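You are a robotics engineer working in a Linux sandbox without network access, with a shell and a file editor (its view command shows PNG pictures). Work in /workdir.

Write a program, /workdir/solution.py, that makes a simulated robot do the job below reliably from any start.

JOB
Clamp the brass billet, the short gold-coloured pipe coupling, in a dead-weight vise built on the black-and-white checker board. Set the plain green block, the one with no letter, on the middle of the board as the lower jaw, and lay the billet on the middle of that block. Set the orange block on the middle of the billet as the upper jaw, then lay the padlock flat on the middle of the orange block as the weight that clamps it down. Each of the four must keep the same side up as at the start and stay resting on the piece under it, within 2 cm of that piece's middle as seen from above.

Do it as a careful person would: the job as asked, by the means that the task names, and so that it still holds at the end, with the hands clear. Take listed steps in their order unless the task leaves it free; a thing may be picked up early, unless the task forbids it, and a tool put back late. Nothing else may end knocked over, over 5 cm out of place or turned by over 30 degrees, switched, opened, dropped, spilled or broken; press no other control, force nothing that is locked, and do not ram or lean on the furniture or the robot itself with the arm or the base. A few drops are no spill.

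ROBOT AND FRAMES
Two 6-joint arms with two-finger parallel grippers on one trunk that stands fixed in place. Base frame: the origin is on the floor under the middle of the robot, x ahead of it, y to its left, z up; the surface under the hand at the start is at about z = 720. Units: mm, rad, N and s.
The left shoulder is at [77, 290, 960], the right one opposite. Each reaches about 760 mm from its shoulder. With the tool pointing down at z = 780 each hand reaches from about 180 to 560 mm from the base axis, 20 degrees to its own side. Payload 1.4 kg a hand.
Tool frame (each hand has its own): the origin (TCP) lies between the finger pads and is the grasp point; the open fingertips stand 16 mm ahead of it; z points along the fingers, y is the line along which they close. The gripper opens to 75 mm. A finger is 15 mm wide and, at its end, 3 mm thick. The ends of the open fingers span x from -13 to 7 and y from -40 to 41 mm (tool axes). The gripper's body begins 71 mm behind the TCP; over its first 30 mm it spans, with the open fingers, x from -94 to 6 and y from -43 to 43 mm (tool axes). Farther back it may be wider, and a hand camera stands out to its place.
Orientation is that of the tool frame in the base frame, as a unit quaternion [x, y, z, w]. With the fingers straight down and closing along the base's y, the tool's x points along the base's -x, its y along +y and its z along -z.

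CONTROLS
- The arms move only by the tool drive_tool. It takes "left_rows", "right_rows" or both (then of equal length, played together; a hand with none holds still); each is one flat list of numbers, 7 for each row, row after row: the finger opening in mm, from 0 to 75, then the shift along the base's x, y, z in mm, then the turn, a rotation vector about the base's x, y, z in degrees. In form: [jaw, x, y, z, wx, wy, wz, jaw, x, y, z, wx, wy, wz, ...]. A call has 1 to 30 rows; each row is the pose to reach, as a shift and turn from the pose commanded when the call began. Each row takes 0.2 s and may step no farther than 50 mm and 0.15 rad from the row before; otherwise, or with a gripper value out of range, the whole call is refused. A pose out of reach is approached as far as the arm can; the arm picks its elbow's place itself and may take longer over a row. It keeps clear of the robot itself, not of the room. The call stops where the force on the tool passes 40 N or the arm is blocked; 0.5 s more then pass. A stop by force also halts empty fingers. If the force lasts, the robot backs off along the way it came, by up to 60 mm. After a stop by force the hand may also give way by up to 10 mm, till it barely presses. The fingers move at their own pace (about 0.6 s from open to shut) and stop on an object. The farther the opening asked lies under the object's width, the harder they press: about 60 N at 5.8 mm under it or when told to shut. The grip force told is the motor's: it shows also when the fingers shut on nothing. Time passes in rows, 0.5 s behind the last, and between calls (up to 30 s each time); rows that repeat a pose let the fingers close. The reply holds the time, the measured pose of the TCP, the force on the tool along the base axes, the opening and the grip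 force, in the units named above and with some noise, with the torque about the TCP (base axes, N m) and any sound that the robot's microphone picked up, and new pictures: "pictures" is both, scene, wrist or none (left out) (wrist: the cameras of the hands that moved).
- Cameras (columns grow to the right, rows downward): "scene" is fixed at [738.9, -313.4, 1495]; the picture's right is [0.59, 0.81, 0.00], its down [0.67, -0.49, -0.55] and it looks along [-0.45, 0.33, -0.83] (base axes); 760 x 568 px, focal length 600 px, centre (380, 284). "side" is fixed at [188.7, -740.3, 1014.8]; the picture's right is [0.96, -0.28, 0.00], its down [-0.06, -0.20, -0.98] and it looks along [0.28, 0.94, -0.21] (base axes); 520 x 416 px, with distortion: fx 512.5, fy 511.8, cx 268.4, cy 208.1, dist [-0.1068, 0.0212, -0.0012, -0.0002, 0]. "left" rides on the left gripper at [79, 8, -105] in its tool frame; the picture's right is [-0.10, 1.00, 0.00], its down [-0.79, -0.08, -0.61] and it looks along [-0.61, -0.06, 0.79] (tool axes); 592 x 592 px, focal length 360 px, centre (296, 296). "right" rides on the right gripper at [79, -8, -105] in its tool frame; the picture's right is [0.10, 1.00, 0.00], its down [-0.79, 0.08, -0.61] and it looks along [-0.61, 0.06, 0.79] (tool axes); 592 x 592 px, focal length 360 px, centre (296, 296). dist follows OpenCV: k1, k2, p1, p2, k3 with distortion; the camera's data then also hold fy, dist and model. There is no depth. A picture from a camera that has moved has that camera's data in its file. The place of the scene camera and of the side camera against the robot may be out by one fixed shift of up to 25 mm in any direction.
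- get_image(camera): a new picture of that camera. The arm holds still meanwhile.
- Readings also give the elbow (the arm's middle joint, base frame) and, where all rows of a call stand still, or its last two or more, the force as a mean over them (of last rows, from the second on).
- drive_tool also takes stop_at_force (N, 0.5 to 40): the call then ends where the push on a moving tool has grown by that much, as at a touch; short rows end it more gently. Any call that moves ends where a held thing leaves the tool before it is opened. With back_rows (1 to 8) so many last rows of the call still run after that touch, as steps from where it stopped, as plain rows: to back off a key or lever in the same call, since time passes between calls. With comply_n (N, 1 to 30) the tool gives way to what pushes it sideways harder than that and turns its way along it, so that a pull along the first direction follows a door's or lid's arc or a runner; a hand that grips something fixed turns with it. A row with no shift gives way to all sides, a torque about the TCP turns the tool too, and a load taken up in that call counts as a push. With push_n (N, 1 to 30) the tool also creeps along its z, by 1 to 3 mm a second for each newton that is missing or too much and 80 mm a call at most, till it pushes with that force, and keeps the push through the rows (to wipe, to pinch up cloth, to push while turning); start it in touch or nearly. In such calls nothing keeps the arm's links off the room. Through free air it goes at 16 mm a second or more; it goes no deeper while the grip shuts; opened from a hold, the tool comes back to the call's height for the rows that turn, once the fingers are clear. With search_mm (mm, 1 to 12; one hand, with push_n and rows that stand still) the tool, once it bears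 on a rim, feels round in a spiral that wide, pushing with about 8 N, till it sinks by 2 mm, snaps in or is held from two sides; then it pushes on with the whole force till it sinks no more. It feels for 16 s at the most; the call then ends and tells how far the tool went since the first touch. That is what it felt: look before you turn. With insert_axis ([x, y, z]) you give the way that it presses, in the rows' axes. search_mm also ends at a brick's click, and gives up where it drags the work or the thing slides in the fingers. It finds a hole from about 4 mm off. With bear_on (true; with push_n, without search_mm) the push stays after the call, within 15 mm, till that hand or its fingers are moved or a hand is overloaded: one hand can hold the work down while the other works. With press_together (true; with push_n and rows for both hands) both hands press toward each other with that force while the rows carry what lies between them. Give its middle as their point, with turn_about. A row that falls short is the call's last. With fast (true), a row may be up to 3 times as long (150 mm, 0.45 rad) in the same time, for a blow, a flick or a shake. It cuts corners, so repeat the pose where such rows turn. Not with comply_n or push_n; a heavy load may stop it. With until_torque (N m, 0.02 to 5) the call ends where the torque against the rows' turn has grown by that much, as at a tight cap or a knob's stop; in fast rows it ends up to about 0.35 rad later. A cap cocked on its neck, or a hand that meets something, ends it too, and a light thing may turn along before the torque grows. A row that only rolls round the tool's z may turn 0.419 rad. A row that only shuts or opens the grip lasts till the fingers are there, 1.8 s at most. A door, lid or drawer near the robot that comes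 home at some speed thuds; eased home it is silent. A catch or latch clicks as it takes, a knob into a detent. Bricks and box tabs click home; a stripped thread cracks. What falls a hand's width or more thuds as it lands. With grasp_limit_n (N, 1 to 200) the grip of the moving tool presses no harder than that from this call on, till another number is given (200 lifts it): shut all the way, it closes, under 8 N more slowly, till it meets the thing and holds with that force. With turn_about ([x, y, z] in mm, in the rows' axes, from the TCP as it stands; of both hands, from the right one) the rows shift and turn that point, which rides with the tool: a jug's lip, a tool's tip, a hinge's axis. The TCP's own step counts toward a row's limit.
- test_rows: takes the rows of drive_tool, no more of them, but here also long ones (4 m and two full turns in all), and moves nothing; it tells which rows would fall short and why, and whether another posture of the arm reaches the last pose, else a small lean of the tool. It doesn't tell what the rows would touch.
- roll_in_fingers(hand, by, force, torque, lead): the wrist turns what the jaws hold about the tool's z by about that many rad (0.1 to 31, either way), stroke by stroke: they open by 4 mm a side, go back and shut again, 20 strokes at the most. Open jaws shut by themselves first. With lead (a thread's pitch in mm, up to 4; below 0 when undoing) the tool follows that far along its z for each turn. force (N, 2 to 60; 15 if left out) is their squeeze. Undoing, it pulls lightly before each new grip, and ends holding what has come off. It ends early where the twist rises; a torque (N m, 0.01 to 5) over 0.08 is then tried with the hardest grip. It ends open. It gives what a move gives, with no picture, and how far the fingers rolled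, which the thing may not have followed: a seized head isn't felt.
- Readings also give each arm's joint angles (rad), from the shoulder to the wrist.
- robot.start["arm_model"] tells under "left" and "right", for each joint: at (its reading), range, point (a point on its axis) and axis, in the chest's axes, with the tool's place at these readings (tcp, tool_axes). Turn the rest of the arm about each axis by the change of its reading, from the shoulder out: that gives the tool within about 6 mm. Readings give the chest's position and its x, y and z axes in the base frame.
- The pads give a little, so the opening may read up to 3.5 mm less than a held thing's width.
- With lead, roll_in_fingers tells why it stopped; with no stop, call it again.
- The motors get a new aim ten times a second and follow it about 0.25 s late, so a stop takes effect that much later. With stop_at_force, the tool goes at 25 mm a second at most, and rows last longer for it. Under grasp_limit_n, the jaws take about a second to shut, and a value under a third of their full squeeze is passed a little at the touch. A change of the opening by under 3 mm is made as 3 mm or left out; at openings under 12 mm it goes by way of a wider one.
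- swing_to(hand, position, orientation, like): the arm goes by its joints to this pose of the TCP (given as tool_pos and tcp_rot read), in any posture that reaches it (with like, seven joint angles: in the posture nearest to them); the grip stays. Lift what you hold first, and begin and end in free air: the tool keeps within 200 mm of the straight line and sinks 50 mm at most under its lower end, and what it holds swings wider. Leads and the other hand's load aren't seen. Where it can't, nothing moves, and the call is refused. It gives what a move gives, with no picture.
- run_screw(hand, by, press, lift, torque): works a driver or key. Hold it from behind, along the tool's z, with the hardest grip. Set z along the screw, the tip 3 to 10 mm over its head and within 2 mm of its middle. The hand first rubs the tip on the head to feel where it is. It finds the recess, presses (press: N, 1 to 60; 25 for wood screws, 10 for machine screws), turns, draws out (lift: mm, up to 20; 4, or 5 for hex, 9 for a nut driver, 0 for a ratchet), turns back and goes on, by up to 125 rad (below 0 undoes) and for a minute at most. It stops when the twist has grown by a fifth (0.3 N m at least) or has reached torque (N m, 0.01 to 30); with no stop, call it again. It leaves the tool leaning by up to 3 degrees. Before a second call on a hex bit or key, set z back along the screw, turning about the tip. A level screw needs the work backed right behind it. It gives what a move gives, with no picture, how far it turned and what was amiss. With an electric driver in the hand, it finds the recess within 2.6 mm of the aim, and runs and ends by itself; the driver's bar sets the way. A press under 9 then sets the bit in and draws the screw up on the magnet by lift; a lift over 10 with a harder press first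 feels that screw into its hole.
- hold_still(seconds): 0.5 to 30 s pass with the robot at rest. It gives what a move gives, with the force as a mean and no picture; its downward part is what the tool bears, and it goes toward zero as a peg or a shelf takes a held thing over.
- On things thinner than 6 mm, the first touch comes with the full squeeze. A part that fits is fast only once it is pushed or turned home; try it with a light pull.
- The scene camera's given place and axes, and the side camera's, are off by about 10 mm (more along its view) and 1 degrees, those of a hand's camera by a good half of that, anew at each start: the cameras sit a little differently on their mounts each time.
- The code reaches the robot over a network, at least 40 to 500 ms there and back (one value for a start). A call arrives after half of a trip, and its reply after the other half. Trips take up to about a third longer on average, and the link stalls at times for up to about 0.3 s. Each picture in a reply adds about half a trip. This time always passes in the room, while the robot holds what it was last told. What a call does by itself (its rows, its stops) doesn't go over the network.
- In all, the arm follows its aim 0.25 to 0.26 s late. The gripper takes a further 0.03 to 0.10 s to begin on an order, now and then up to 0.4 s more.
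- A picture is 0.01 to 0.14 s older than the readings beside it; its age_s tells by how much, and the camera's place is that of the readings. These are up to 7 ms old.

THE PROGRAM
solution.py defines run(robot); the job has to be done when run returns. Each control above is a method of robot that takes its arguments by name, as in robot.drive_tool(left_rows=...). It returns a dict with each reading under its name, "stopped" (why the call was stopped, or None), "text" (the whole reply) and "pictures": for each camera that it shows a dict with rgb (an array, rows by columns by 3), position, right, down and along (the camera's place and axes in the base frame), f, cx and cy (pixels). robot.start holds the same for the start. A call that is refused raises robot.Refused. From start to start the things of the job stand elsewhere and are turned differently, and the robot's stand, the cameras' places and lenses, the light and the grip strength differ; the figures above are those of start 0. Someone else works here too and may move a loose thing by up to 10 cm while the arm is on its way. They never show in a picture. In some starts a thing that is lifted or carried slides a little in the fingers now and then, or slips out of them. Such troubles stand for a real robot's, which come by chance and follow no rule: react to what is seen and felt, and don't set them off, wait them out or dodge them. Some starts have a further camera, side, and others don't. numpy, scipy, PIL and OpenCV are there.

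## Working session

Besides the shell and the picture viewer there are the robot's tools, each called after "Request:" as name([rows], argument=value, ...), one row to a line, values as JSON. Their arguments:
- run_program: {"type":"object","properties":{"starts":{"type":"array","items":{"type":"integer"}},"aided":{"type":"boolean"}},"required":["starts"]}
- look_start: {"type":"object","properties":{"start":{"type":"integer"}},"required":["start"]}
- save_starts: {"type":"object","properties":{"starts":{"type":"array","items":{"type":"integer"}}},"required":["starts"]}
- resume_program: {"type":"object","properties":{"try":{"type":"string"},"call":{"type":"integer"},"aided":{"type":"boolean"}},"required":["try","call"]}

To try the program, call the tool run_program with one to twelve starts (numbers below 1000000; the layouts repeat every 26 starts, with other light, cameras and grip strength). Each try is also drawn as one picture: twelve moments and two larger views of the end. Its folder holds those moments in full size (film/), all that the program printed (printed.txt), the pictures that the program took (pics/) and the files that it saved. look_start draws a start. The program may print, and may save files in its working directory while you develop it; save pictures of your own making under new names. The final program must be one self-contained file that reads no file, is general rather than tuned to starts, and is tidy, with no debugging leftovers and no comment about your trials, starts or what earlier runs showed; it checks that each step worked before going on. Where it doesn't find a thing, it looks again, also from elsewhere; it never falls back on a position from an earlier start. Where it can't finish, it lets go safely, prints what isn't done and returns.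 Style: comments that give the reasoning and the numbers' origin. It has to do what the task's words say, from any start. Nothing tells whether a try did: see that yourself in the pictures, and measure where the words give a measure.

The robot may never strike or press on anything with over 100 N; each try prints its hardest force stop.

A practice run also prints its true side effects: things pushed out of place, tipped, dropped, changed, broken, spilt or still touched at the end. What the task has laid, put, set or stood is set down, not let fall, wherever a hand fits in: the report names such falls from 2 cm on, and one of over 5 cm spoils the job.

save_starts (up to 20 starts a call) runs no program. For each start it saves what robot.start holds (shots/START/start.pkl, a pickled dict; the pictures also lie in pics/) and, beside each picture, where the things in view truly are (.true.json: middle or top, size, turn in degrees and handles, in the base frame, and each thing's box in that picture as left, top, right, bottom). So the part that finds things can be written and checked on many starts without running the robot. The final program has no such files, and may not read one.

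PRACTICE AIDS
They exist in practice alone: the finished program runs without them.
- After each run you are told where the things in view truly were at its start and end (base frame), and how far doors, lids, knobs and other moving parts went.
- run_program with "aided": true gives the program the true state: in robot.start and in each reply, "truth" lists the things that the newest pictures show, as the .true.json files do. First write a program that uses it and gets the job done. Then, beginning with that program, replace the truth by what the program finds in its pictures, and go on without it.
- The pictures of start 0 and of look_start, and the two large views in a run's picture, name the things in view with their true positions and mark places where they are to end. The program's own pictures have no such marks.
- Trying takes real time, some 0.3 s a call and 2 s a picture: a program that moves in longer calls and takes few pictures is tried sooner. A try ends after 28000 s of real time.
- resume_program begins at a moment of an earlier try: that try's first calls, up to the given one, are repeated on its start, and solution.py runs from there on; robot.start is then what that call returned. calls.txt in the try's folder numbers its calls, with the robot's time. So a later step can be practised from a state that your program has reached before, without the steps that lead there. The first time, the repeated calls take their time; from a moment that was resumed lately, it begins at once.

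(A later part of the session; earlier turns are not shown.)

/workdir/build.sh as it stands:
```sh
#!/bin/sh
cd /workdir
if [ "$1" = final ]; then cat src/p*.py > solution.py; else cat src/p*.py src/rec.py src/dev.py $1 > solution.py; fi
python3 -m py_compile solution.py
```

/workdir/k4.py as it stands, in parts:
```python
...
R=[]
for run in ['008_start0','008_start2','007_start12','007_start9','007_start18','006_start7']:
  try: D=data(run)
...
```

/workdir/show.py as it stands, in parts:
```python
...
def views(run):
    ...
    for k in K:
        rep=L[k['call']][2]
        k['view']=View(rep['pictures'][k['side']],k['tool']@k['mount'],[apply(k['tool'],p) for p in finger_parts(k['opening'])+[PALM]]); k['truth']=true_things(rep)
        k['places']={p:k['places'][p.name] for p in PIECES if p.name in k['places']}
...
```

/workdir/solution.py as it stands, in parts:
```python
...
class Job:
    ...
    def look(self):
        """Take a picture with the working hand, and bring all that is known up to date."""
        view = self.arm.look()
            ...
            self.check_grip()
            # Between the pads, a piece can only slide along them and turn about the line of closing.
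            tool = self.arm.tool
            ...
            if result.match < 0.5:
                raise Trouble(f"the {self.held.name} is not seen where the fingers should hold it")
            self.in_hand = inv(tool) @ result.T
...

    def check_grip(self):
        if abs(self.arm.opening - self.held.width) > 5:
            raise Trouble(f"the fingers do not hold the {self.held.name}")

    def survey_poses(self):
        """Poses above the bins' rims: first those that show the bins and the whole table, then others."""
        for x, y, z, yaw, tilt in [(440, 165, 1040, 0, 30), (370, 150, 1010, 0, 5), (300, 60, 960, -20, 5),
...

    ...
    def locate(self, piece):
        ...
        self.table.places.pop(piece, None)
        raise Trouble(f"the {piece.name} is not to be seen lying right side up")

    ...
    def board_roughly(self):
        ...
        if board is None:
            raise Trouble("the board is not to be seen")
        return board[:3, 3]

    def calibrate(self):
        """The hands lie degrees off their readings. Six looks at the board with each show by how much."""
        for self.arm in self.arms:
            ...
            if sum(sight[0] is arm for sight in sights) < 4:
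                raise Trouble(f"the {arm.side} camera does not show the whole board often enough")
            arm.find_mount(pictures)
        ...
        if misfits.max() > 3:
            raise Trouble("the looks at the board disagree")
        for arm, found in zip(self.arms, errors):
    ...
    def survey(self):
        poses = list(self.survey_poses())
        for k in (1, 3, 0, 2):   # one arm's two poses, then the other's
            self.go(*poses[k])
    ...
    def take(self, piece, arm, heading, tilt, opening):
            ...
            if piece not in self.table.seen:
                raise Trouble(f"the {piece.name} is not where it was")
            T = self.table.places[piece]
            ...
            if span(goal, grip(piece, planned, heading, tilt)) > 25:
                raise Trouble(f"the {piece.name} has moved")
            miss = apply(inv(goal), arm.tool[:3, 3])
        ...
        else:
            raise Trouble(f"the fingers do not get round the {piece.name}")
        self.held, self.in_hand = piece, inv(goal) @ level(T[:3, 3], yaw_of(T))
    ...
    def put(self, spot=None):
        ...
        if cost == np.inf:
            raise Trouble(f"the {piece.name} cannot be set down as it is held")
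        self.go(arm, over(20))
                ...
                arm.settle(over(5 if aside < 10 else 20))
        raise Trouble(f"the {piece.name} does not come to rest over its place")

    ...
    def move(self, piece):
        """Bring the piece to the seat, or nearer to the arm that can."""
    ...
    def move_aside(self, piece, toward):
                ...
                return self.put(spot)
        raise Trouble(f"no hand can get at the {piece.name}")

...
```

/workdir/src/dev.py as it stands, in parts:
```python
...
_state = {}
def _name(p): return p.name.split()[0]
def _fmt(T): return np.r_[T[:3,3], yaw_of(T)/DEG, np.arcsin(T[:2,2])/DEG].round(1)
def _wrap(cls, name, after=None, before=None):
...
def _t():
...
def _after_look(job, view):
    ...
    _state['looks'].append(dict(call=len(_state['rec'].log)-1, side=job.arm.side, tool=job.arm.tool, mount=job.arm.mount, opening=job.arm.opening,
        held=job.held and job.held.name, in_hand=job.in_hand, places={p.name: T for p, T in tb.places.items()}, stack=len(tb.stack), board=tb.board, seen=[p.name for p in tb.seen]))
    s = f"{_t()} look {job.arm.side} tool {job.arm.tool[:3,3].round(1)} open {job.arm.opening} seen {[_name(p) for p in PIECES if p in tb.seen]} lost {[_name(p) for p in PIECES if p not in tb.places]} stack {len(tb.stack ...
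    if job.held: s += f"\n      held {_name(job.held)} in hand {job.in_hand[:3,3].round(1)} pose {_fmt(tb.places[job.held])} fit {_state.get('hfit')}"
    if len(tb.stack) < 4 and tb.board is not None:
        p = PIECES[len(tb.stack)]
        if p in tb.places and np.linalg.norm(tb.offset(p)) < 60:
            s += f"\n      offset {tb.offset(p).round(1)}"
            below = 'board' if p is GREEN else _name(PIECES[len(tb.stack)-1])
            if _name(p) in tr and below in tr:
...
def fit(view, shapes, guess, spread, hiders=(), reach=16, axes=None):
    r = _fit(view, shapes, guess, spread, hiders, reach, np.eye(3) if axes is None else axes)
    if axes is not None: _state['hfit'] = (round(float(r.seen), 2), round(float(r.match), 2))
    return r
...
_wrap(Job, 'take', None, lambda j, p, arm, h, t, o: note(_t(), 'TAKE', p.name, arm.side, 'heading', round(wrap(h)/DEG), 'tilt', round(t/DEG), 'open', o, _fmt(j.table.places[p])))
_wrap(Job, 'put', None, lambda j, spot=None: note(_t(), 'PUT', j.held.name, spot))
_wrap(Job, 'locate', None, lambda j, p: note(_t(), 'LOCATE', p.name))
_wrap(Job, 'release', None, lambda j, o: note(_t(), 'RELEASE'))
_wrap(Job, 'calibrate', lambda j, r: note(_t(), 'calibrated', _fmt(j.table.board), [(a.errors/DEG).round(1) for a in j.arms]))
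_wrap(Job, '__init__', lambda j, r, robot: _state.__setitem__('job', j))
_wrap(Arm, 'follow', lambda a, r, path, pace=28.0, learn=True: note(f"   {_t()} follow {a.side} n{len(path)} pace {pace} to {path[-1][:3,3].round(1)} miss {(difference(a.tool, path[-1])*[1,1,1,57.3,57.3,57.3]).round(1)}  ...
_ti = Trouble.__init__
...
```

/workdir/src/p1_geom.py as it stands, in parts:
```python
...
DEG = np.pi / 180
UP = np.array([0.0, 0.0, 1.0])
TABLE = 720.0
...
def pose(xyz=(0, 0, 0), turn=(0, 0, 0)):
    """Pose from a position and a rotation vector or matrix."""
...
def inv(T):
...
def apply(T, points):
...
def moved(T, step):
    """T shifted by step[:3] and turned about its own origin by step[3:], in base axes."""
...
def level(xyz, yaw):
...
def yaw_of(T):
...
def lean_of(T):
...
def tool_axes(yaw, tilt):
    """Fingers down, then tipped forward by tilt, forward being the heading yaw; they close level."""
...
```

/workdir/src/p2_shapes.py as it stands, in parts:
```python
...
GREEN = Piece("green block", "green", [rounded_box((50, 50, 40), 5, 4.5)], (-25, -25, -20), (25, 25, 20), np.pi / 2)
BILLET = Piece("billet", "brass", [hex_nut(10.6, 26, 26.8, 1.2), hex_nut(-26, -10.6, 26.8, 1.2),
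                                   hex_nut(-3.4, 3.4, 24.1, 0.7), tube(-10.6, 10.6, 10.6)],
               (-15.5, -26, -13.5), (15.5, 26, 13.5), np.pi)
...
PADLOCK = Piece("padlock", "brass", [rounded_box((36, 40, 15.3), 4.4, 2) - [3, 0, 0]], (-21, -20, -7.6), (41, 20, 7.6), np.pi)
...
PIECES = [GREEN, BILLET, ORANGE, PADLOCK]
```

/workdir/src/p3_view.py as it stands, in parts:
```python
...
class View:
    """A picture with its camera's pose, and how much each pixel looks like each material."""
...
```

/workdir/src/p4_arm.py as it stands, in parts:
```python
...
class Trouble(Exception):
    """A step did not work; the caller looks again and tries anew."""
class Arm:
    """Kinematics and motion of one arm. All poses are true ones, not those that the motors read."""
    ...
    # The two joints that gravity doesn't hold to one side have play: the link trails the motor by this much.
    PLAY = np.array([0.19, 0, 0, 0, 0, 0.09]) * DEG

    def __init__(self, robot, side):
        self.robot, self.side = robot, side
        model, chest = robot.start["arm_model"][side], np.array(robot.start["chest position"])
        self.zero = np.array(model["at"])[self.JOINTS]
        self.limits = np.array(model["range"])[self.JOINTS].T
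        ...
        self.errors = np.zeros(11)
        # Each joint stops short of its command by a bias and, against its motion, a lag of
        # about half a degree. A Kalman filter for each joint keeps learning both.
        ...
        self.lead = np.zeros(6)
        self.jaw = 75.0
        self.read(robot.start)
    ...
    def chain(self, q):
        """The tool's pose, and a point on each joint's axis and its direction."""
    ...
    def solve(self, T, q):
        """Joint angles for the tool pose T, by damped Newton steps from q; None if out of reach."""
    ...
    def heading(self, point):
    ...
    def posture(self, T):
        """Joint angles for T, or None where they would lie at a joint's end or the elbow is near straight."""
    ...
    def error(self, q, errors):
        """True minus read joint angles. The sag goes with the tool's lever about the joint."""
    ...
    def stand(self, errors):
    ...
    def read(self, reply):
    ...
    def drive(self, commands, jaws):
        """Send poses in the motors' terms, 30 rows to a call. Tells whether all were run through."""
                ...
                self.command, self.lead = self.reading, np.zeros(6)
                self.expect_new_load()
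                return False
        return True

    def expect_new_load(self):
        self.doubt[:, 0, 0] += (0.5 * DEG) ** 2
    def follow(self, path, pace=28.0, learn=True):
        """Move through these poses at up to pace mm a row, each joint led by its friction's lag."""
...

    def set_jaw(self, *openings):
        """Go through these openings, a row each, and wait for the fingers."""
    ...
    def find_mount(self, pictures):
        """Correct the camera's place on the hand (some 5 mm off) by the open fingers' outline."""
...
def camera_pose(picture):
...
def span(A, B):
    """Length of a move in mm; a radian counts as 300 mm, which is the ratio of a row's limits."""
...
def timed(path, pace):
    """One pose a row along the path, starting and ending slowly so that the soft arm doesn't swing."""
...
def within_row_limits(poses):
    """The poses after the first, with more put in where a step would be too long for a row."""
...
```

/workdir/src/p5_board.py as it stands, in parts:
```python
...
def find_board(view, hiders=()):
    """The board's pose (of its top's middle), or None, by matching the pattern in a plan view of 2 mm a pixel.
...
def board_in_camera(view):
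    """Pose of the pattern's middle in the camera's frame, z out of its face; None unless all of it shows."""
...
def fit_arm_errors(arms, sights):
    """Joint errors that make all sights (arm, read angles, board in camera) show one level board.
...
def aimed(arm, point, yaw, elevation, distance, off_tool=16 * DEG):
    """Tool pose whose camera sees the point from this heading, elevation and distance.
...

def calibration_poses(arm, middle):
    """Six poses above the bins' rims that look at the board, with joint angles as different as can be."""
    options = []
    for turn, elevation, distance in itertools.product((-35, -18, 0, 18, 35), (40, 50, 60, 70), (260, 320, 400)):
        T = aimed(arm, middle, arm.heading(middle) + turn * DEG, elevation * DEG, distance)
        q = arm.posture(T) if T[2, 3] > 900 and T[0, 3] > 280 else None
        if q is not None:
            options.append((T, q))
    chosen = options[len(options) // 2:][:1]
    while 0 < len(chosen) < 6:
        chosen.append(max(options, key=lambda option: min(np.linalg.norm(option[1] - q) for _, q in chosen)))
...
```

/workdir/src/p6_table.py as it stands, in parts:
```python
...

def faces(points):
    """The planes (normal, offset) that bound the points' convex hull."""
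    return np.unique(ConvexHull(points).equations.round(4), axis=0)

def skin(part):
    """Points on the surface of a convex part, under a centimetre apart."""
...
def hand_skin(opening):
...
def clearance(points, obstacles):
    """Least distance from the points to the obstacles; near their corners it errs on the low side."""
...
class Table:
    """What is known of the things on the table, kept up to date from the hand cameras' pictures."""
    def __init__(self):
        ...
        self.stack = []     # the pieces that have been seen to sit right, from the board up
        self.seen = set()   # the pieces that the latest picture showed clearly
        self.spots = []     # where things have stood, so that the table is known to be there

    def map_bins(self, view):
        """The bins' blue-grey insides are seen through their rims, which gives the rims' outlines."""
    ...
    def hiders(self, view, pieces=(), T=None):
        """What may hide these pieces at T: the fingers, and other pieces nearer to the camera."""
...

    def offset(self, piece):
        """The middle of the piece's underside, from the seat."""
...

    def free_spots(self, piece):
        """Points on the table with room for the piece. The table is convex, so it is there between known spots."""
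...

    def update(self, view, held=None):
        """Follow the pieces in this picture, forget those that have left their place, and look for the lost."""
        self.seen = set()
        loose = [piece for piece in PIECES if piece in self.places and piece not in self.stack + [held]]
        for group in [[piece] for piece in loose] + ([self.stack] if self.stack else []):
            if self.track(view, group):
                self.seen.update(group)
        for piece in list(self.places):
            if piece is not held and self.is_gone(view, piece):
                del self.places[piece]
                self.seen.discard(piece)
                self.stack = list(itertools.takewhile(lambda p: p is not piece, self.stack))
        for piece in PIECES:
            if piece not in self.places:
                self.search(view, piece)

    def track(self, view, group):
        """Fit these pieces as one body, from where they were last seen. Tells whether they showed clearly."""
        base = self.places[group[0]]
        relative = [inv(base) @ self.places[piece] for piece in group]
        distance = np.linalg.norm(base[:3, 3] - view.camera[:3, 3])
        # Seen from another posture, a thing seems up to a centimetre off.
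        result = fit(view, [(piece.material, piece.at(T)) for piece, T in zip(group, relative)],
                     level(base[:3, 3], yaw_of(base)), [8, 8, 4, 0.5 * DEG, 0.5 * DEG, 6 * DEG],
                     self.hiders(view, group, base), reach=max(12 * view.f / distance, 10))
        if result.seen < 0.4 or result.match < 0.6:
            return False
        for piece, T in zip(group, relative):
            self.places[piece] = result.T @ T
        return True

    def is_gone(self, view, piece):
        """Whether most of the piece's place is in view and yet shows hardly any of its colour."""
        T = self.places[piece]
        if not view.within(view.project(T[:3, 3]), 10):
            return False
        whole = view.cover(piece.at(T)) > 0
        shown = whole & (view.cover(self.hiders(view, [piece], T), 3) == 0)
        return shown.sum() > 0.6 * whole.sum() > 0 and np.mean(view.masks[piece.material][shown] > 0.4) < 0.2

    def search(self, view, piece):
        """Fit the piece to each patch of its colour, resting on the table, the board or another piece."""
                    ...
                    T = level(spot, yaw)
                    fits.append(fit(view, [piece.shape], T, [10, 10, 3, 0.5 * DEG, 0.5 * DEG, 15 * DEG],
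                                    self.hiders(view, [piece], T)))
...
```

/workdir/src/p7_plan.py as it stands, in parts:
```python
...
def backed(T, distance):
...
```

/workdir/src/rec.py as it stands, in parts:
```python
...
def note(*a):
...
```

```bash
cd /workdir && cp -r src src_v1 && python3 - <<'E'
import re
def sub(path, old, new):
    s=open(path).read(); assert s.count(old)==1, (path, old, s.count(old)); open(path,'w').write(s.replace(old,new))
def between(path, a, b, new):
    s=open(path).read(); i=s.index(a); j=s.index(b,i); open(path,'w').write(s[:i]+new+s[j:])
P='src/p4_arm.py'
sub(P,'''    PLAY = np.array([0.19, 0, 0, 0, 0, 0.09]) * DEG
''','''    PLAY = np.array([0.19, 0, 0, 0, 0, 0.09]) * DEG
    # Friction stops each motor this far short of its command (commanded less read angles).
    LAG = np.array([0.2, 0.68, 0.45, 0.32, 0.32, 0.3]) * DEG
    # A joint turns back only for a move of this size, which is about a millimetre at the tool.
    LEAST = np.array([0.15, 0.2, 0.25, 0.4, 0.4, 0.4]) * DEG
''')
between(P,"        # Each joint stops short of its command by a bias","        self.jaw = 75.0",'''        self.lead = np.zeros(6)   # the way each joint last turned, from -1 to 1
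        self.bias = np.zeros(6)   # what a load takes from the command, learnt move by move
''')
sub(P,'''                self.expect_new_load()
''','')
between(P,"    def expect_new_load","    def set_jaw",'''    def follow(self, path, pace=28.0):
        """Move through these poses at up to pace mm a row, each joint led by its lag. Ends about 1.5 mm off."""
        q = self.q + self.error(self.q, self.errors)
        commands = []
        for T in timed([self.tool] + list(path), pace):
            ahead = self.solve(inv(self.stand(self.errors)) @ T, q)
            if ahead is None:
                raise Trouble("a pose is out of reach")
            self.lead = np.clip(self.lead + 2 * (ahead - q) / self.LEAST, -1, 1)
            q = ahead
            wanted = q - self.error(q, self.errors)
            commands.append(self.chain(wanted + self.bias + (self.LAG + self.PLAY) * self.lead)[0])
        commands = within_row_limits([self.command] + commands) + commands[-1:]
        if not self.drive(commands, [self.jaw] * len(commands)):
            raise Trouble(f"the {self.side} arm was stopped")
        # Over half of a miss is chance, so only the rest is made up for in the next move.
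        self.bias += 0.4 * np.clip(wanted - self.q, -DEG, DEG)

''')
P='src/p5_board.py'
between(P,"def calibration_poses","\n\n\n" if False else "    options = []",'''
def calibration_poses(arm, middle):
    """Poses above the bins' rims that look at the board, with joint angles as different as can be.

    The first six come in the order of the wrist's roll, which keeps the way short; four are spare.
    """
''')
s=open(P).read(); i=s.index("    while 0 < len(chosen) < 6:")
open(P,'w').write(s[:i]+'''    while 0 < len(chosen) < 10:
        chosen.append(max(options, key=lambda option: min(np.linalg.norm(option[1] - q) for _, q in chosen)))
    return [T for T, q in sorted(chosen[:6], key=lambda option: option[1][5]) + chosen[6:]]


''')
P='src/p6_table.py'
sub(P,'''        self.seen = set()   # the pieces that the latest picture showed clearly
''','''        self.seen = set()   # the pieces, and "board", that the latest picture showed clearly
        self.lost_at = {}   # piece -> the point where it was last
''')
between(P,"    def offset(self","    def free_spots",'''    def due(self):
        """The piece whose turn it is, or None."""
        return next((piece for piece in PIECES if piece not in self.stack), None)

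    def offset(self, piece):
        """How far the piece is beside the seat, and its underside above it."""
        step = self.places[piece][:3, 3] - UP * piece.height / 2 - self.seat()
        return np.linalg.norm(step[:2]), step[2]

    def on_seat(self, piece, within):
        aside, gap = self.offset(piece)
        return aside < within and abs(gap) < 7

    def forget(self, piece):
        if piece in self.places:
            self.lost_at[piece] = self.places.pop(piece)[:3, 3]
        self.stack = list(itertools.takewhile(lambda other: other is not piece, self.stack))

''')
between(P,"    def update(self","    def is_gone",'''    def update(self, view, held=None):
        """Follow the things in this picture, forget those that have left their place, and look for the lost."""
        self.seen = set()
        pile, due = list(self.stack), self.due()
        if due in self.places and due is not held and self.on_seat(due, 20):
            pile.append(due)
        piles = [[piece] for piece in PIECES if piece in self.places and piece not in pile + [held]] + [pile]
        for pile in filter(None, piles):
            self.track(view, pile)
        for pile in piles:
            for k, piece in enumerate(pile):
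                # What bears a piece that is seen at its height is there too, however it looks in that shade.
                if self.seen.isdisjoint(pile[k:]) and self.is_gone(view, piece):
                    self.forget(piece)
        for piece in PIECES:
            if piece not in self.places:
                self.search(view, piece)
        if not self.stack:
            board = find_board(view, self.hiders(view))
            if board is not None:
                self.board = board
                self.seen.add("board")

    def track(self, view, pile):
        """Fit pieces that rest on one another: first as one body, then each at the height that this gives it."""
        base = self.places[pile[0]]
        base, relative = level(base[:3, 3], yaw_of(base)), []
        for k, piece in enumerate(pile):
            T = inv(base) @ self.places[piece]
            height = sum(other.height for other in pile[:k]) + (piece.height - pile[0].height) / 2
            relative.append(level([T[0, 3], T[1, 3], height], yaw_of(T)))
        distance = np.linalg.norm(base[:3, 3] - view.camera[:3, 3])
        # Seen from another posture, a thing seems up to a centimetre off.
        whole = fit(view, [(piece.material, piece.at(T)) for piece, T in zip(pile, relative)], base,
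                    [8, 8, height_doubt(distance), 0.5 * DEG, 0.5 * DEG, 6 * DEG],
                    self.hiders(view, pile, base), reach=max(12 * view.f / distance, 10))
        if whole.seen < 0.4 or whole.match < (0.6 if len(pile) == 1 else 0.45):
            return
        self.places.update({piece: whole.T @ T for piece, T in zip(pile, relative)})
        for piece in pile:
            T = self.places[piece]
            single = whole if len(pile) == 1 else fit(view, [piece.shape], T, [3, 3, 0.05, 0.1 * DEG, 0.1 * DEG, 4 * DEG],
                                                      self.hiders(view, [piece], T), reach=10)
            if single.seen >= 0.4 and single.match >= 0.6:
                self.seen.add(piece)
                if single.seen > 0.5 and distance < NEAR:
                    self.places[piece] = single.T

''')
sub(P,'''fits.append(fit(view, [piece.shape], T, [10, 10, 3, 0.5 * DEG, 0.5 * DEG, 15 * DEG],''','''doubt = height_doubt(np.linalg.norm(spot - view.camera[:3, 3]))
                    fits.append(fit(view, [piece.shape], T, [10, 10, doubt, 0.5 * DEG, 0.5 * DEG, 15 * DEG],''')
sub(P,'''

def faces(''','''NEAR = 280.0      # an outline's size tells its distance to about 1 %, which within this range beats the arm's model


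def height_doubt(distance):
    """How far, in mm, a picture from this distance may correct the height of a thing."""
    return 4.0 if distance < NEAR else 0.5


def faces(''')
E
cat > src/p8_job.py <<'E'
# ---------------------------------------------------------------- the job

class Job:
    def __init__(self, robot):
        self.robot = robot
        self.arms = [Arm(robot, "right"), Arm(robot, "left")]
        self.table = Table()
        self.arm = None        # the arm at work; the other one waits aside
        self.held = None       # the piece in its fingers,
        self.in_hand = None    # that piece's pose in the tool frame,
        self.as_taken = None   # the same before any sliding,
        self.put_tries = 0     # and how often it has been offered to the stack
        self.calibrated = self.surveyed = False
        self.sought = set()

    # ---- moving and looking

    def go(self, arm, goal):
        if arm is not self.arm:
            self.park()
            self.arm = arm
        points = hand_skin(arm.opening)
        if self.held:
            points = np.r_[points, apply(self.in_hand, skin(self.held.box))]
        arm.follow(plan_way(arm, goal, points, self.table.obstacles([self.held])), pace=18 if self.held else 28)

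    def park(self):
        if self.arm:
            self.go(self.arm, pose([240, 1.25 * self.arm.base[1], 960], tool_axes(0, 10 * DEG)))
            self.arm = None

    def look(self):
        """Take a picture with the working hand, and bring all that is known up to date."""
        view = self.arm.look()
        if self.held:
            self.find_in_hand(view)
        self.table.update(view, self.held)
        return view

    def grips(self):
        """Whether the fingers press on something as wide as the held piece."""
        return abs(self.arm.opening - self.held.width) < 5 and self.arm.grip_force > 5

    def find_in_hand(self, view):
        """Between the pads, a piece can only slide along them and turn about the line of closing."""
        if not self.grips():
            raise Trouble(f"the fingers do not hold the {self.held.name}")
        tool, options = self.arm.tool, []
        for sunk, turn in itertools.product((0, 9), (0, -15, 15)):
            guess = moved(tool @ self.in_hand, np.r_[-UP * sunk, tool[:3, 1] * turn * DEG])
            result = fit(view, [self.held.shape], guess, [4, 1, 4, DEG, 4 * DEG, DEG], view.fingers, 26, tool[:3, :3])
            options.append((result.match - 0.005 * (sunk + abs(turn)), result.T))
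        match, T = max(options, key=lambda option: option[0])
        if match < 0.5:
            raise Trouble(f"the {self.held.name} is not seen where the fingers should hold it")
        self.in_hand, self.table.places[self.held] = inv(tool) @ T, T

    def survey_poses(self):
        """Poses above the bins' rims: first those that show the bins and the whole table, then others."""
        for x, y, z, yaw, tilt in [(440, 165, 1040, 0, 30), (340, 150, 1010, 0, 3), (300, 60, 960, -20, 5),
                                   (350, 300, 960, 0, 10), (450, 60, 960, -30, 15), (440, 250, 950, -40, 20)]:
            for arm in self.arms:
                side = np.sign(arm.base[1])
                yield arm, pose([x, side * y, z], tool_axes(side * yaw * DEG, tilt * DEG))

    def close_poses(self, point):
        """Clear poses from which a hand, if possible the working one, sees the point from near."""
        obstacles = self.table.obstacles()
        for turn, elevation in [(0, 50), (30, 40), (-30, 40), (0, 30)]:
            for arm in sorted(self.arms, key=lambda arm: arm is not self.arm):
                T = aimed(arm, point, arm.heading(point) + turn * DEG, elevation * DEG, 240)
                if arm.posture(T) is not None and clearance(apply(T, hand_skin(75)), obstacles) > 20:
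                    yield arm, T
                    break

    def locate(self, piece):
        """Get a clear look at the piece: where it was last, else all over the table."""
        table = self.table
        point = table.places[piece][:3, 3] if piece in table.places else table.lost_at.get(piece)
        for k, (arm, T) in enumerate(itertools.chain([] if point is None else self.close_poses(point), self.survey_poses())):
            self.go(arm, T)
            self.look()
            if piece in table.seen:
                return
            if k == 1:
                # Something of its colour may be there, but not as it lay: search afresh.
                table.forget(piece)
        raise Trouble(f"the {piece.name} is not to be seen lying right side up")

    # ---- getting ready

    def board_roughly(self):
        picture = self.robot.get_image(camera="scene")["pictures"]["scene"]
        board = find_board(View(picture, camera_pose(picture)))
        for arm, T in self.survey_poses():
            if board is None:
                self.go(arm, T)
                board = find_board(arm.look())
        if board is None:
            raise Trouble("the board is not to be seen")
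        return board[:3, 3]

    def calibrate(self):
        """The hands lie degrees off their readings. Six looks at the board with each show by how much."""
        for self.arm in self.arms:
            self.park()
        middle, sights = self.board_roughly(), []
        for arm in self.arms:
            pictures, own = [], []
            for T in calibration_poses(arm, middle):
                if len(own) < 6:
                    self.go(arm, T)
                    pictures.append(arm.picture())
                    seen = board_in_camera(arm.view(pictures[-1], arm.q))
                    own += [] if seen is None else [(arm, arm.q, seen)]
            if len(own) < 4:
                raise Trouble(f"the {arm.side} camera does not show the whole board often enough")
            arm.find_mount(pictures)
            sights += own
        errors, board, misfits = fit_arm_errors(self.arms, sights)
        if misfits.max() > 3:
            raise Trouble("the looks at the board disagree")
        for arm, found in zip(self.arms, errors):
            arm.errors, arm.mount = found[:11], arm.mount @ pose(turn=found[11:])
        self.table.board, self.calibrated = board, True

    def survey(self):
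        poses = list(self.survey_poses())
        for k in (1, 3, 0, 2):   # one arm's two poses, then the other's
            self.go(*poses[k])
            view = self.look()
            if k < 2:
                self.table.map_bins(view)
        self.table.spots = [T[:2, 3] for T in [self.table.board, *self.table.places.values()]]
        self.surveyed = True

    # ---- taking and setting down

    def take(self, piece, arm, heading, tilt, opening):
        """Bring the fingers round the piece, a look and a step at a time, then grip and lift it."""
        planned = grip(piece, self.table.places[piece], heading, tilt)
        self.go(arm, backed(planned, BACK))
        arm.set_jaw(opening)
        clear = (piece.height + 8) / np.cos(tilt)   # so far back, the fingertips are 1 cm over the piece
        for _ in range(8):
            self.look()
            if piece not in self.table.seen:
                raise Trouble(f"the {piece.name} is not where it was")
            T = self.table.places[piece]
            goal = grip(piece, T, heading, tilt)
            if span(goal, planned) > 25:
                raise Trouble(f"the {piece.name} has moved")
            ahead, beside, along = apply(inv(goal), arm.tool[:3, 3])
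            # The height matters most: it keeps the fingertips off what the piece is set on.
            if max(abs(ahead), abs(beside), abs(along)) < 3 and abs(arm.tool[2, 3] - goal[2, 3]) < 0.6 + 0.06 * piece.height:
                break
            lined_up = along > -clear - 8 and abs(beside) < (opening - piece.width) / 4
            arm.follow([backed(goal, 0 if lined_up or along > -10 else clear)], pace=8)
        else:
            raise Trouble(f"the fingers do not get round the {piece.name}")
        arm.set_jaw(piece.width + 6, piece.width, 0, 0)
        self.held, self.put_tries = piece, 0
        self.in_hand = self.as_taken = inv(goal) @ level(T[:3, 3], yaw_of(T))
        self.table.stack = list(itertools.takewhile(lambda other: other is not piece, self.table.stack))
        if not self.grips():
            raise Trouble(f"the fingers have missed the {piece.name}")
        arm.follow([moved(arm.tool, UP * 15)], pace=8)
        self.look()

    def put(self):
        """Lower the held piece onto the seat, a look and a step at a time, and let go when it bears."""
        arm, piece, table = self.arm, self.held, self.table
        planned = table.seat()
        cost, yaw, opening = best_put(arm, table, piece, self.in_hand, planned)
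        if cost == np.inf:
            raise Trouble(f"the {piece.name} cannot be set down as it is held")

        def over(gap):
            return level(table.seat() + UP * (piece.height / 2 + gap), yaw) @ inv(self.in_hand)

        # A second try begins from higher up, which gives a wider view.
        self.go(arm, over(20 if self.put_tries == 1 else 40))
        gap = np.inf
        for _ in range(14):
            self.look()
            if table.due() is not piece or (table.stack or ["board"])[-1] not in table.seen:
                raise Trouble(f"what should bear the {piece.name} is not where it was")
            if np.linalg.norm(table.seat() - planned) > 25:
                raise Trouble(f"what should bear the {piece.name} has moved")
            before, (aside, gap) = gap, table.offset(piece)
            lean = lean_of(table.places[piece])
            # The gap is seen to about a millimetre; one that won't close any more is a touch as well.
            if gap < 0.7 or before - 0.3 < gap < 3 > before:
                if aside < 3.5 and lean < 3 * DEG:
                    return self.release(opening, table.seat()[2])
                arm.follow([moved(arm.tool, UP * 8)], pace=4)
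            elif aside > 10 or lean > 6 * DEG:
                arm.follow([over(max(gap, 15))], pace=6)
            else:
                arm.follow([over(6 if gap > 10 or aside > 3 or lean > 2.5 * DEG else -1)], pace=5)
        raise Trouble(f"the {piece.name} does not come to rest over its place")

    def set_down(self, spots):
        """Set the held piece on the first of these spots of the table that is in reach, by touch alone."""
        arm, piece = self.arm, self.held
        # A piece that has turned too far in the fingers to be held level is left to settle by itself.
        for in_hand, spot in itertools.product((self.in_hand, self.as_taken), spots):
            cost, yaw, opening = best_put(arm, self.table, piece, in_hand, spot)
            if cost < np.inf:
                break
        else:
            raise Trouble(f"there is no room to set the {piece.name} down")
        T = level(spot + UP * piece.height / 2, yaw) @ inv(in_hand)
        self.go(arm, moved(T, UP * (TABLE + 20 - apply(T @ self.in_hand, piece.box)[:, 2].min())))
        start = arm.tool
        # The arm is soft: 5 mm behind its aim, it presses with a few newtons.
        for depth in range(6, 45, 3):
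            arm.follow([moved(start, -UP * depth)], pace=4)
            if arm.tool[2, 3] - (start[2, 3] - depth) > 5:
                break
        self.release(opening, TABLE)

    def release(self, opening, height):
        """Ease the grip, open, and draw the fingers back along themselves."""
        arm, piece = self.arm, self.held
        T = arm.tool @ self.in_hand
        self.held, self.table.places[piece] = None, level([T[0, 3], T[1, 3], height + piece.height / 2], yaw_of(T))
        arm.set_jaw(arm.opening + 4, arm.opening + 4, opening)
        arm.follow([backed(arm.tool, BACK)], pace=10)
        self.look()

    def spots_near(self, piece, point):
        return sorted(self.table.free_spots(piece), key=lambda spot: np.linalg.norm(spot[:2] - point[:2]))

    def shift(self, piece, toward):
        """Move the piece to a free spot near this point. Tells whether a hand could."""
        for spot in self.spots_near(piece, toward)[:12]:
            if np.linalg.norm(spot[:2] - self.table.places[piece][:2, 3]) > 40:
                take = plan_move(self.arms, self.table, piece, spot)
                if take is not None:
                    self.take(piece, *take)
                    self.set_down([spot] + self.spots_near(piece, spot))
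                    return True
        return False

    def fetch(self, piece):
        """Take the piece so that it can be put on the seat, or else make that possible."""
        table, seat = self.table, self.table.seat()
        place = table.places[piece][:3, 3]
        others = [(other, T[:3, 3]) for other, T in table.places.items() if other not in table.stack + [piece]]
        for other, at in sorted(others, key=lambda item: -item[1][2]):
            on_piece = np.linalg.norm(at[:2] - place[:2]) < 40 and at[2] > place[2] + 15
            in_the_way = np.linalg.norm(at[:2] - seat[:2]) < 65 and at[2] + other.height / 2 > seat[2] - 5
            if on_piece or in_the_way:
                if not self.shift(other, at):
                    raise Trouble(f"the {other.name} is in the way, and no hand can get at it")
                return
        take = plan_move(self.arms, table, piece, seat)
        if take is not None:
            return self.take(piece, *take)
        # Hand it over to the arm nearer to the seat by way of the table, or clear its neighbours away.
        base = min((arm.base for arm in self.arms), key=lambda base: np.linalg.norm(base - seat[:2]))
        moves = [(piece, (base + 2 * seat[:2]) / 3)] + [item for item in others if np.linalg.norm(item[1] - place) < 120]
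        if not any(self.shift(*move) for move in moves):
            raise Trouble(f"no hand can get at the {piece.name}")

    # ---- deciding

    def step(self):
        """Do what the state of the table calls for next. Tells whether the vise stands complete."""
        table, piece = self.table, self.table.due()
        lost = [other for other in PIECES if other not in table.places and (other is piece or other not in self.sought)]
        if not self.calibrated:
            self.calibrate()
        elif not self.surveyed:
            self.survey()
        elif self.held and self.held is piece and self.put_tries < 3:
            self.put_tries += 1
            self.put()
        elif self.held:
            self.set_down(self.spots_near(self.held, self.arm.tool[:3, 3]))
        elif lost:
            self.sought.add(lost[0])
            self.locate(lost[0])
            self.sought.remove(lost[0])
        elif piece is None:
            self.locate(PADLOCK)   # a last look, with the hand well clear
            return table.due() is None
        # Half of the 2 cm allowed; and what the billet bears has to be over its flat, which is 15 mm wide.
        elif not table.on_seat(piece, 6 if BILLET in table.stack else 10):
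            self.fetch(piece)
        elif piece in table.seen:
            table.stack.append(piece)
        else:
            self.locate(piece)
        return False

    def recover(self):
        """Get the working hand into free air: still holding its piece, or else open."""
        arm = self.arm
        if arm is None:
            return
        arm.picture()
        if self.held and self.grips():
            return arm.follow([moved(arm.tool, UP * 12)], pace=6)
        if self.held:
            self.table.places[self.held] = arm.tool @ self.in_hand
            self.table.places[self.held][2, 3] = TABLE + self.held.height / 2
            self.table.forget(self.held)
            self.held = None
        if arm.jaw < arm.opening + 1 < 70:
            arm.set_jaw(min(max(arm.opening + 14, 60), 75))
        if arm.tool[2, 3] < 890 and arm.posture(backed(arm.tool, 50)) is not None:
            arm.follow([backed(arm.tool, 50)], pace=10)
        arm.set_jaw(75)
        if self.surveyed:
            self.look()


def run(robot):
    job = Job(robot)
    done, troubles = False, []
    for _ in range(80):
        try:
            done = job.step()
        except (Trouble, robot.Refused) as trouble:
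            troubles.append(str(trouble))
            with contextlib.suppress(Trouble, robot.Refused):
                job.recover()
        if done or len(troubles) >= 20 or troubles[-4:] == troubles[-1:] * 4 != []:
            break
    with contextlib.suppress(Trouble, robot.Refused):
        if job.held:
            job.set_down(job.spots_near(job.held, job.arm.tool[:3, 3]))
        job.park()
    if done:
        print("The vise stands: green block, billet, orange block, padlock.")
    else:
        left = [piece.name for piece in PIECES if piece not in job.table.stack]
        print(f"Not done: {', '.join(left) or 'the last check'} ({troubles[-1] if troubles else 'too many steps'}).")
E
sed -i '1s/.*/import contextlib\nimport itertools/' src/p1_geom.py
python3 - <<'E'
p='/workdir/src/dev.py'; s=open(p).read()
s=s.replace("seen=[p.name for p in tb.seen]","seen=[getattr(p,'name',p) for p in tb.seen]")
s=s.replace("""        if p in tb.places and np.linalg.norm(tb.offset(p)) < 60:
            s += f"\\n      offset {tb.offset(p).round(1)}\"""","""        if p in tb.places and np.linalg.norm(tb.offset(p)) < 60:
            s += f"\\n      offset {(tb.places[p][:3,3]-UP*p.height/2-tb.seat()).round(1)} board {'board' in tb.seen}\"""")
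s=s.replace("_wrap(Job, 'put', None, lambda j, spot=None: note(_t(), 'PUT', j.held.name, spot))","_wrap(Job, 'put', None, lambda j: note(_t(), 'PUT', j.held.name))\n_wrap(Job, 'set_down', None, lambda j, spots: note(_t(), 'SET DOWN', j.held.name, spots[:1]))\n_wrap(Job, 'recover', None, lambda j: note(_t(), 'RECOVER'))")
s=s.replace("lambda j, o: note(_t(), 'RELEASE')","lambda j, o, h: note(_t(), 'RELEASE')")
s=s.replace("lambda a, r, path, pace=28.0, learn=True:","lambda a, r, path, pace=28.0:")
s=s.replace("def _fmt(T): return np.r_[T[:3,3], yaw_of(T)/DEG, np.arcsin(T[:2,2])/DEG].round(1)","def _fmt(T): return '['+' '.join(f'{x:.1f}' for x in np.r_[T[:3,3], yaw_of(T)/DEG, np.arcsin(T[:2,2])/DEG])+']'")
s=s.replace("if axes is not None: _state['hfit'] = (round(float(r.seen), 2), round(float(r.match), 2))","if axes is not None: _state.setdefault('hfit',[]).append(round(float(r.match), 2))")
s=s.replace("fit {_state.get('hfit')}","fit {_state.pop('hfit',None)}")
open(p,'w').write(s)
E
./build.sh && cat > t1.py <<'E'
from show import *
V=views('008_start0'); W=None
cs=sorted(V)
for c in cs:
    k=V[c]
    if c<78: continue
    prev=V[cs[cs.index(c)-1]]
    if W is None:
        W=Table(); W.board=k['board']; W.places=dict(prev['places']); W.stack=[GREEN]
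    held={p.name:p for p in PIECES}.get(k['held'])
    if held: W.places[held]=k['places'][held]
    if c==88: W.places[BILLET][2,3]=W.seat()[2]+13.5
    if c==92: W.stack=[GREEN,BILLET]
    W.update(k['view'],held)
    print(c,[getattr(p,'name',p) for p in W.seen],W.places[GREEN][:3,3],(W.places[BILLET]-W.places[GREEN])[:3,3])
E
python3 t1.py
```

```text
78 ['green block', 'orange block'] [599.33 -40.85 749.65] [-1.03 -3.08 48.03]
81 ['green block'] [599.07 -40.78 750.2 ] [-0.13 -0.19 38.31]
85 ['green block'] [599.86 -41.47 749.59] [ 2.55  0.61 32.84]
88 ['billet', 'green block', 'orange block'] [600.46 -39.73 748.54] [ 1.87 -0.03 33.51]
92 ['billet', 'green block', 'orange block'] [598.57 -41.25 748.42] [ 1.8  -0.09 33.5 ]
95 ['green block', 'orange block'] [599.68 -41.81 748.67] [ 1.75 -0.05 33.5 ]
97 ['green block', 'orange block'] [598.51 -41.52 748.81] [ 1.7  -0.09 33.5 ]
100 ['green block'] [599.51 -42.71 749.25] [ 1.62 -0.13 33.5 ]
102 ['billet', 'green block'] [599.08 -43.68 750.23] [ 1.39 -0.21 33.52]
```

Request:
run_program(starts=[0,2,3,5,9,22], aided=true)

```text
start 0: the program ran to its end; ended at 336 s after 165 calls; force stops 0; side effects: none; picture: runs/009_start0/film.png
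truly, at the start (base frame, mm): toy block middle [413.0, 91.0, 740.0], turned 37.0 degrees; checker board middle [597.0, -53.0, 725.0], turned -63.0 degrees; brass coupling middle [393.0, 12.0, 734.0], turned -90.0 degrees; toy block middle [540.0, 121.0, 735.0], turned 69.0 degrees; padlock middle [404.0, -221.0, 727.0], turned -90.0 degrees
truly, at the end (base frame, mm): toy block middle [600.0, -50.0, 750.0], turned 29.0 degrees; checker board middle [597.0, -53.0, 725.0], turned -63.0 degrees; brass coupling middle [598.0, -52.0, 783.0], turned -61.0 degrees; toy block middle [601.0, -52.0, 812.0], turned 59.0 degrees; padlock middle [608.0, -46.0, 835.0], turned -61.0 degrees
The vise stands: green block, billet, orange block, padlock.

start 2: the program ran to its end; ended at 430 s after 221 calls; force stops 0; side effects: none; picture: runs/009_start2/film.png
truly, at the start (base frame, mm): toy block middle [391.0, 126.0, 740.0], turned -149.0 degrees; checker board middle [525.0, -75.0, 725.0], turned -144.0 degrees; brass coupling middle [355.0, -51.0, 734.0], turned -90.0 degrees; toy block middle [528.0, 147.0, 735.0], turned 137.0 degrees; padlock middle [361.0, -251.0, 727.0], turned -90.0 degrees; yo-yo middle [727.0, 325.0, 748.0], turned -89.0 degrees
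truly, at the end (base frame, mm): toy block middle [526.0, -77.0, 750.0], turned -149.0 degrees; checker board middle [525.0, -75.0, 725.0], turned -144.0 degrees; brass coupling middle [528.0, -76.0, 783.0], turned -59.0 degrees; toy block middle [528.0, -77.0, 812.0], turned 120.0 degrees; padlock middle [536.0, -71.0, 835.0], turned -60.0 degrees
The vise stands: green block, billet, orange block, padlock.

start 3: the program ran to its end; ended at 367 s after 138 calls; force stops 0; side effects: none; picture: runs/009_start3/film.png
truly, at the start (base frame, mm): toy block middle [398.0, 74.0, 740.0], turned 56.0 degrees; checker board middle [575.0, -128.0, 725.0], turned 76.0 degrees; brass coupling middle [499.0, -8.0, 734.0], turned -90.0 degrees; toy block middle [548.0, 83.0, 735.0], turned -110.0 degrees; padlock middle [456.0, -210.0, 727.0], turned -90.0 degrees
truly, at the end (base frame, mm): toy block middle [572.0, -126.0, 750.0], turned -46.0 degrees; checker board middle [575.0, -128.0, 725.0], turned 76.0 degrees; brass coupling middle [572.0, -126.0, 783.0], turned -105.0 degrees; toy block middle [573.0, -125.0, 812.0], turned 164.0 degrees; padlock middle [581.0, -127.0, 835.0], turned -106.0 degrees
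The vise stands: green block, billet, orange block, padlock.

start 5: the program ran to its end; ended at 364 s after 166 calls; force stops 0; side effects: none; picture: runs/009_start5/film.png
truly, at the start (base frame, mm): toy block middle [381.0, 110.0, 740.0], turned -90.0 degrees; checker board middle [500.0, -116.0, 725.0], turned 13.0 degrees; brass coupling middle [335.0, -21.0, 734.0], turned -90.0 degrees; toy block middle [511.0, 120.0, 735.0], turned -90.0 degrees; padlock middle [442.0, -215.0, 727.0], turned -90.0 degrees; yo-yo middle [727.0, 325.0, 748.0], turned -89.0 degrees
truly, at the end (base frame, mm): toy block middle [499.0, -114.0, 750.0], turned -135.0 degrees; checker board middle [500.0, -116.0, 725.0], turned 13.0 degrees; brass coupling middle [498.0, -115.0, 784.0], turned -119.0 degrees; toy block middle [483.0, 3.0, 735.0], turned -134.0 degrees; padlock middle [442.0, -215.0, 727.0], turned -90.0 degrees
Not done: orange block, padlock (what should bear the orange block is not where it was).

start 9: the program ran to its end; ended at 439 s after 203 calls; force stops 0; side effects: none; picture: runs/009_start9/film.png
truly, at the start (base frame, mm): toy block middle [340.0, 122.0, 740.0], turned 98.0 degrees; checker board middle [517.0, -128.0, 725.0], turned 106.0 degrees; brass coupling middle [498.0, -3.0, 734.0], turned -90.0 degrees; toy block middle [415.0, 136.0, 735.0], turned -169.0 degrees; padlock middle [380.0, -183.0, 727.0], turned -90.0 degrees
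truly, at the end (base frame, mm): toy block middle [515.0, -129.0, 750.0], turned 133.0 degrees; checker board middle [517.0, -128.0, 725.0], turned 106.0 degrees; brass coupling middle [514.0, -128.0, 783.0], turned -122.0 degrees; toy block middle [518.0, -128.0, 812.0], turned 164.0 degrees; padlock middle [525.0, -127.0, 835.0], turned -76.0 degrees
The vise stands: green block, billet, orange block, padlock.

start 22: the program ran to its end; ended at 302 s after 140 calls; force stops 0; side effects: none; picture: runs/009_start22/film.png
truly, at the start (base frame, mm): toy block middle [458.0, 117.0, 740.0], turned -160.0 degrees; checker board middle [617.0, -99.0, 725.0], turned 9.0 degrees; brass coupling middle [524.0, 33.0, 734.0], turned -90.0 degrees; toy block middle [589.0, 121.0, 735.0], turned 91.0 degrees; padlock middle [480.0, -196.0, 727.0], turned -90.0 degrees
truly, at the end (base frame, mm): toy block middle [610.0, -92.0, 750.0], turned 168.0 degrees; checker board middle [617.0, -99.0, 725.0], turned 9.0 degrees; brass coupling middle [609.0, -90.0, 783.0], turned -104.0 degrees; toy block middle [609.0, -89.0, 812.0], turned 16.0 degrees; padlock middle [620.0, -88.0, 835.0], turned -74.0 degrees
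The vise stands: green block, billet, orange block, padlock.
```

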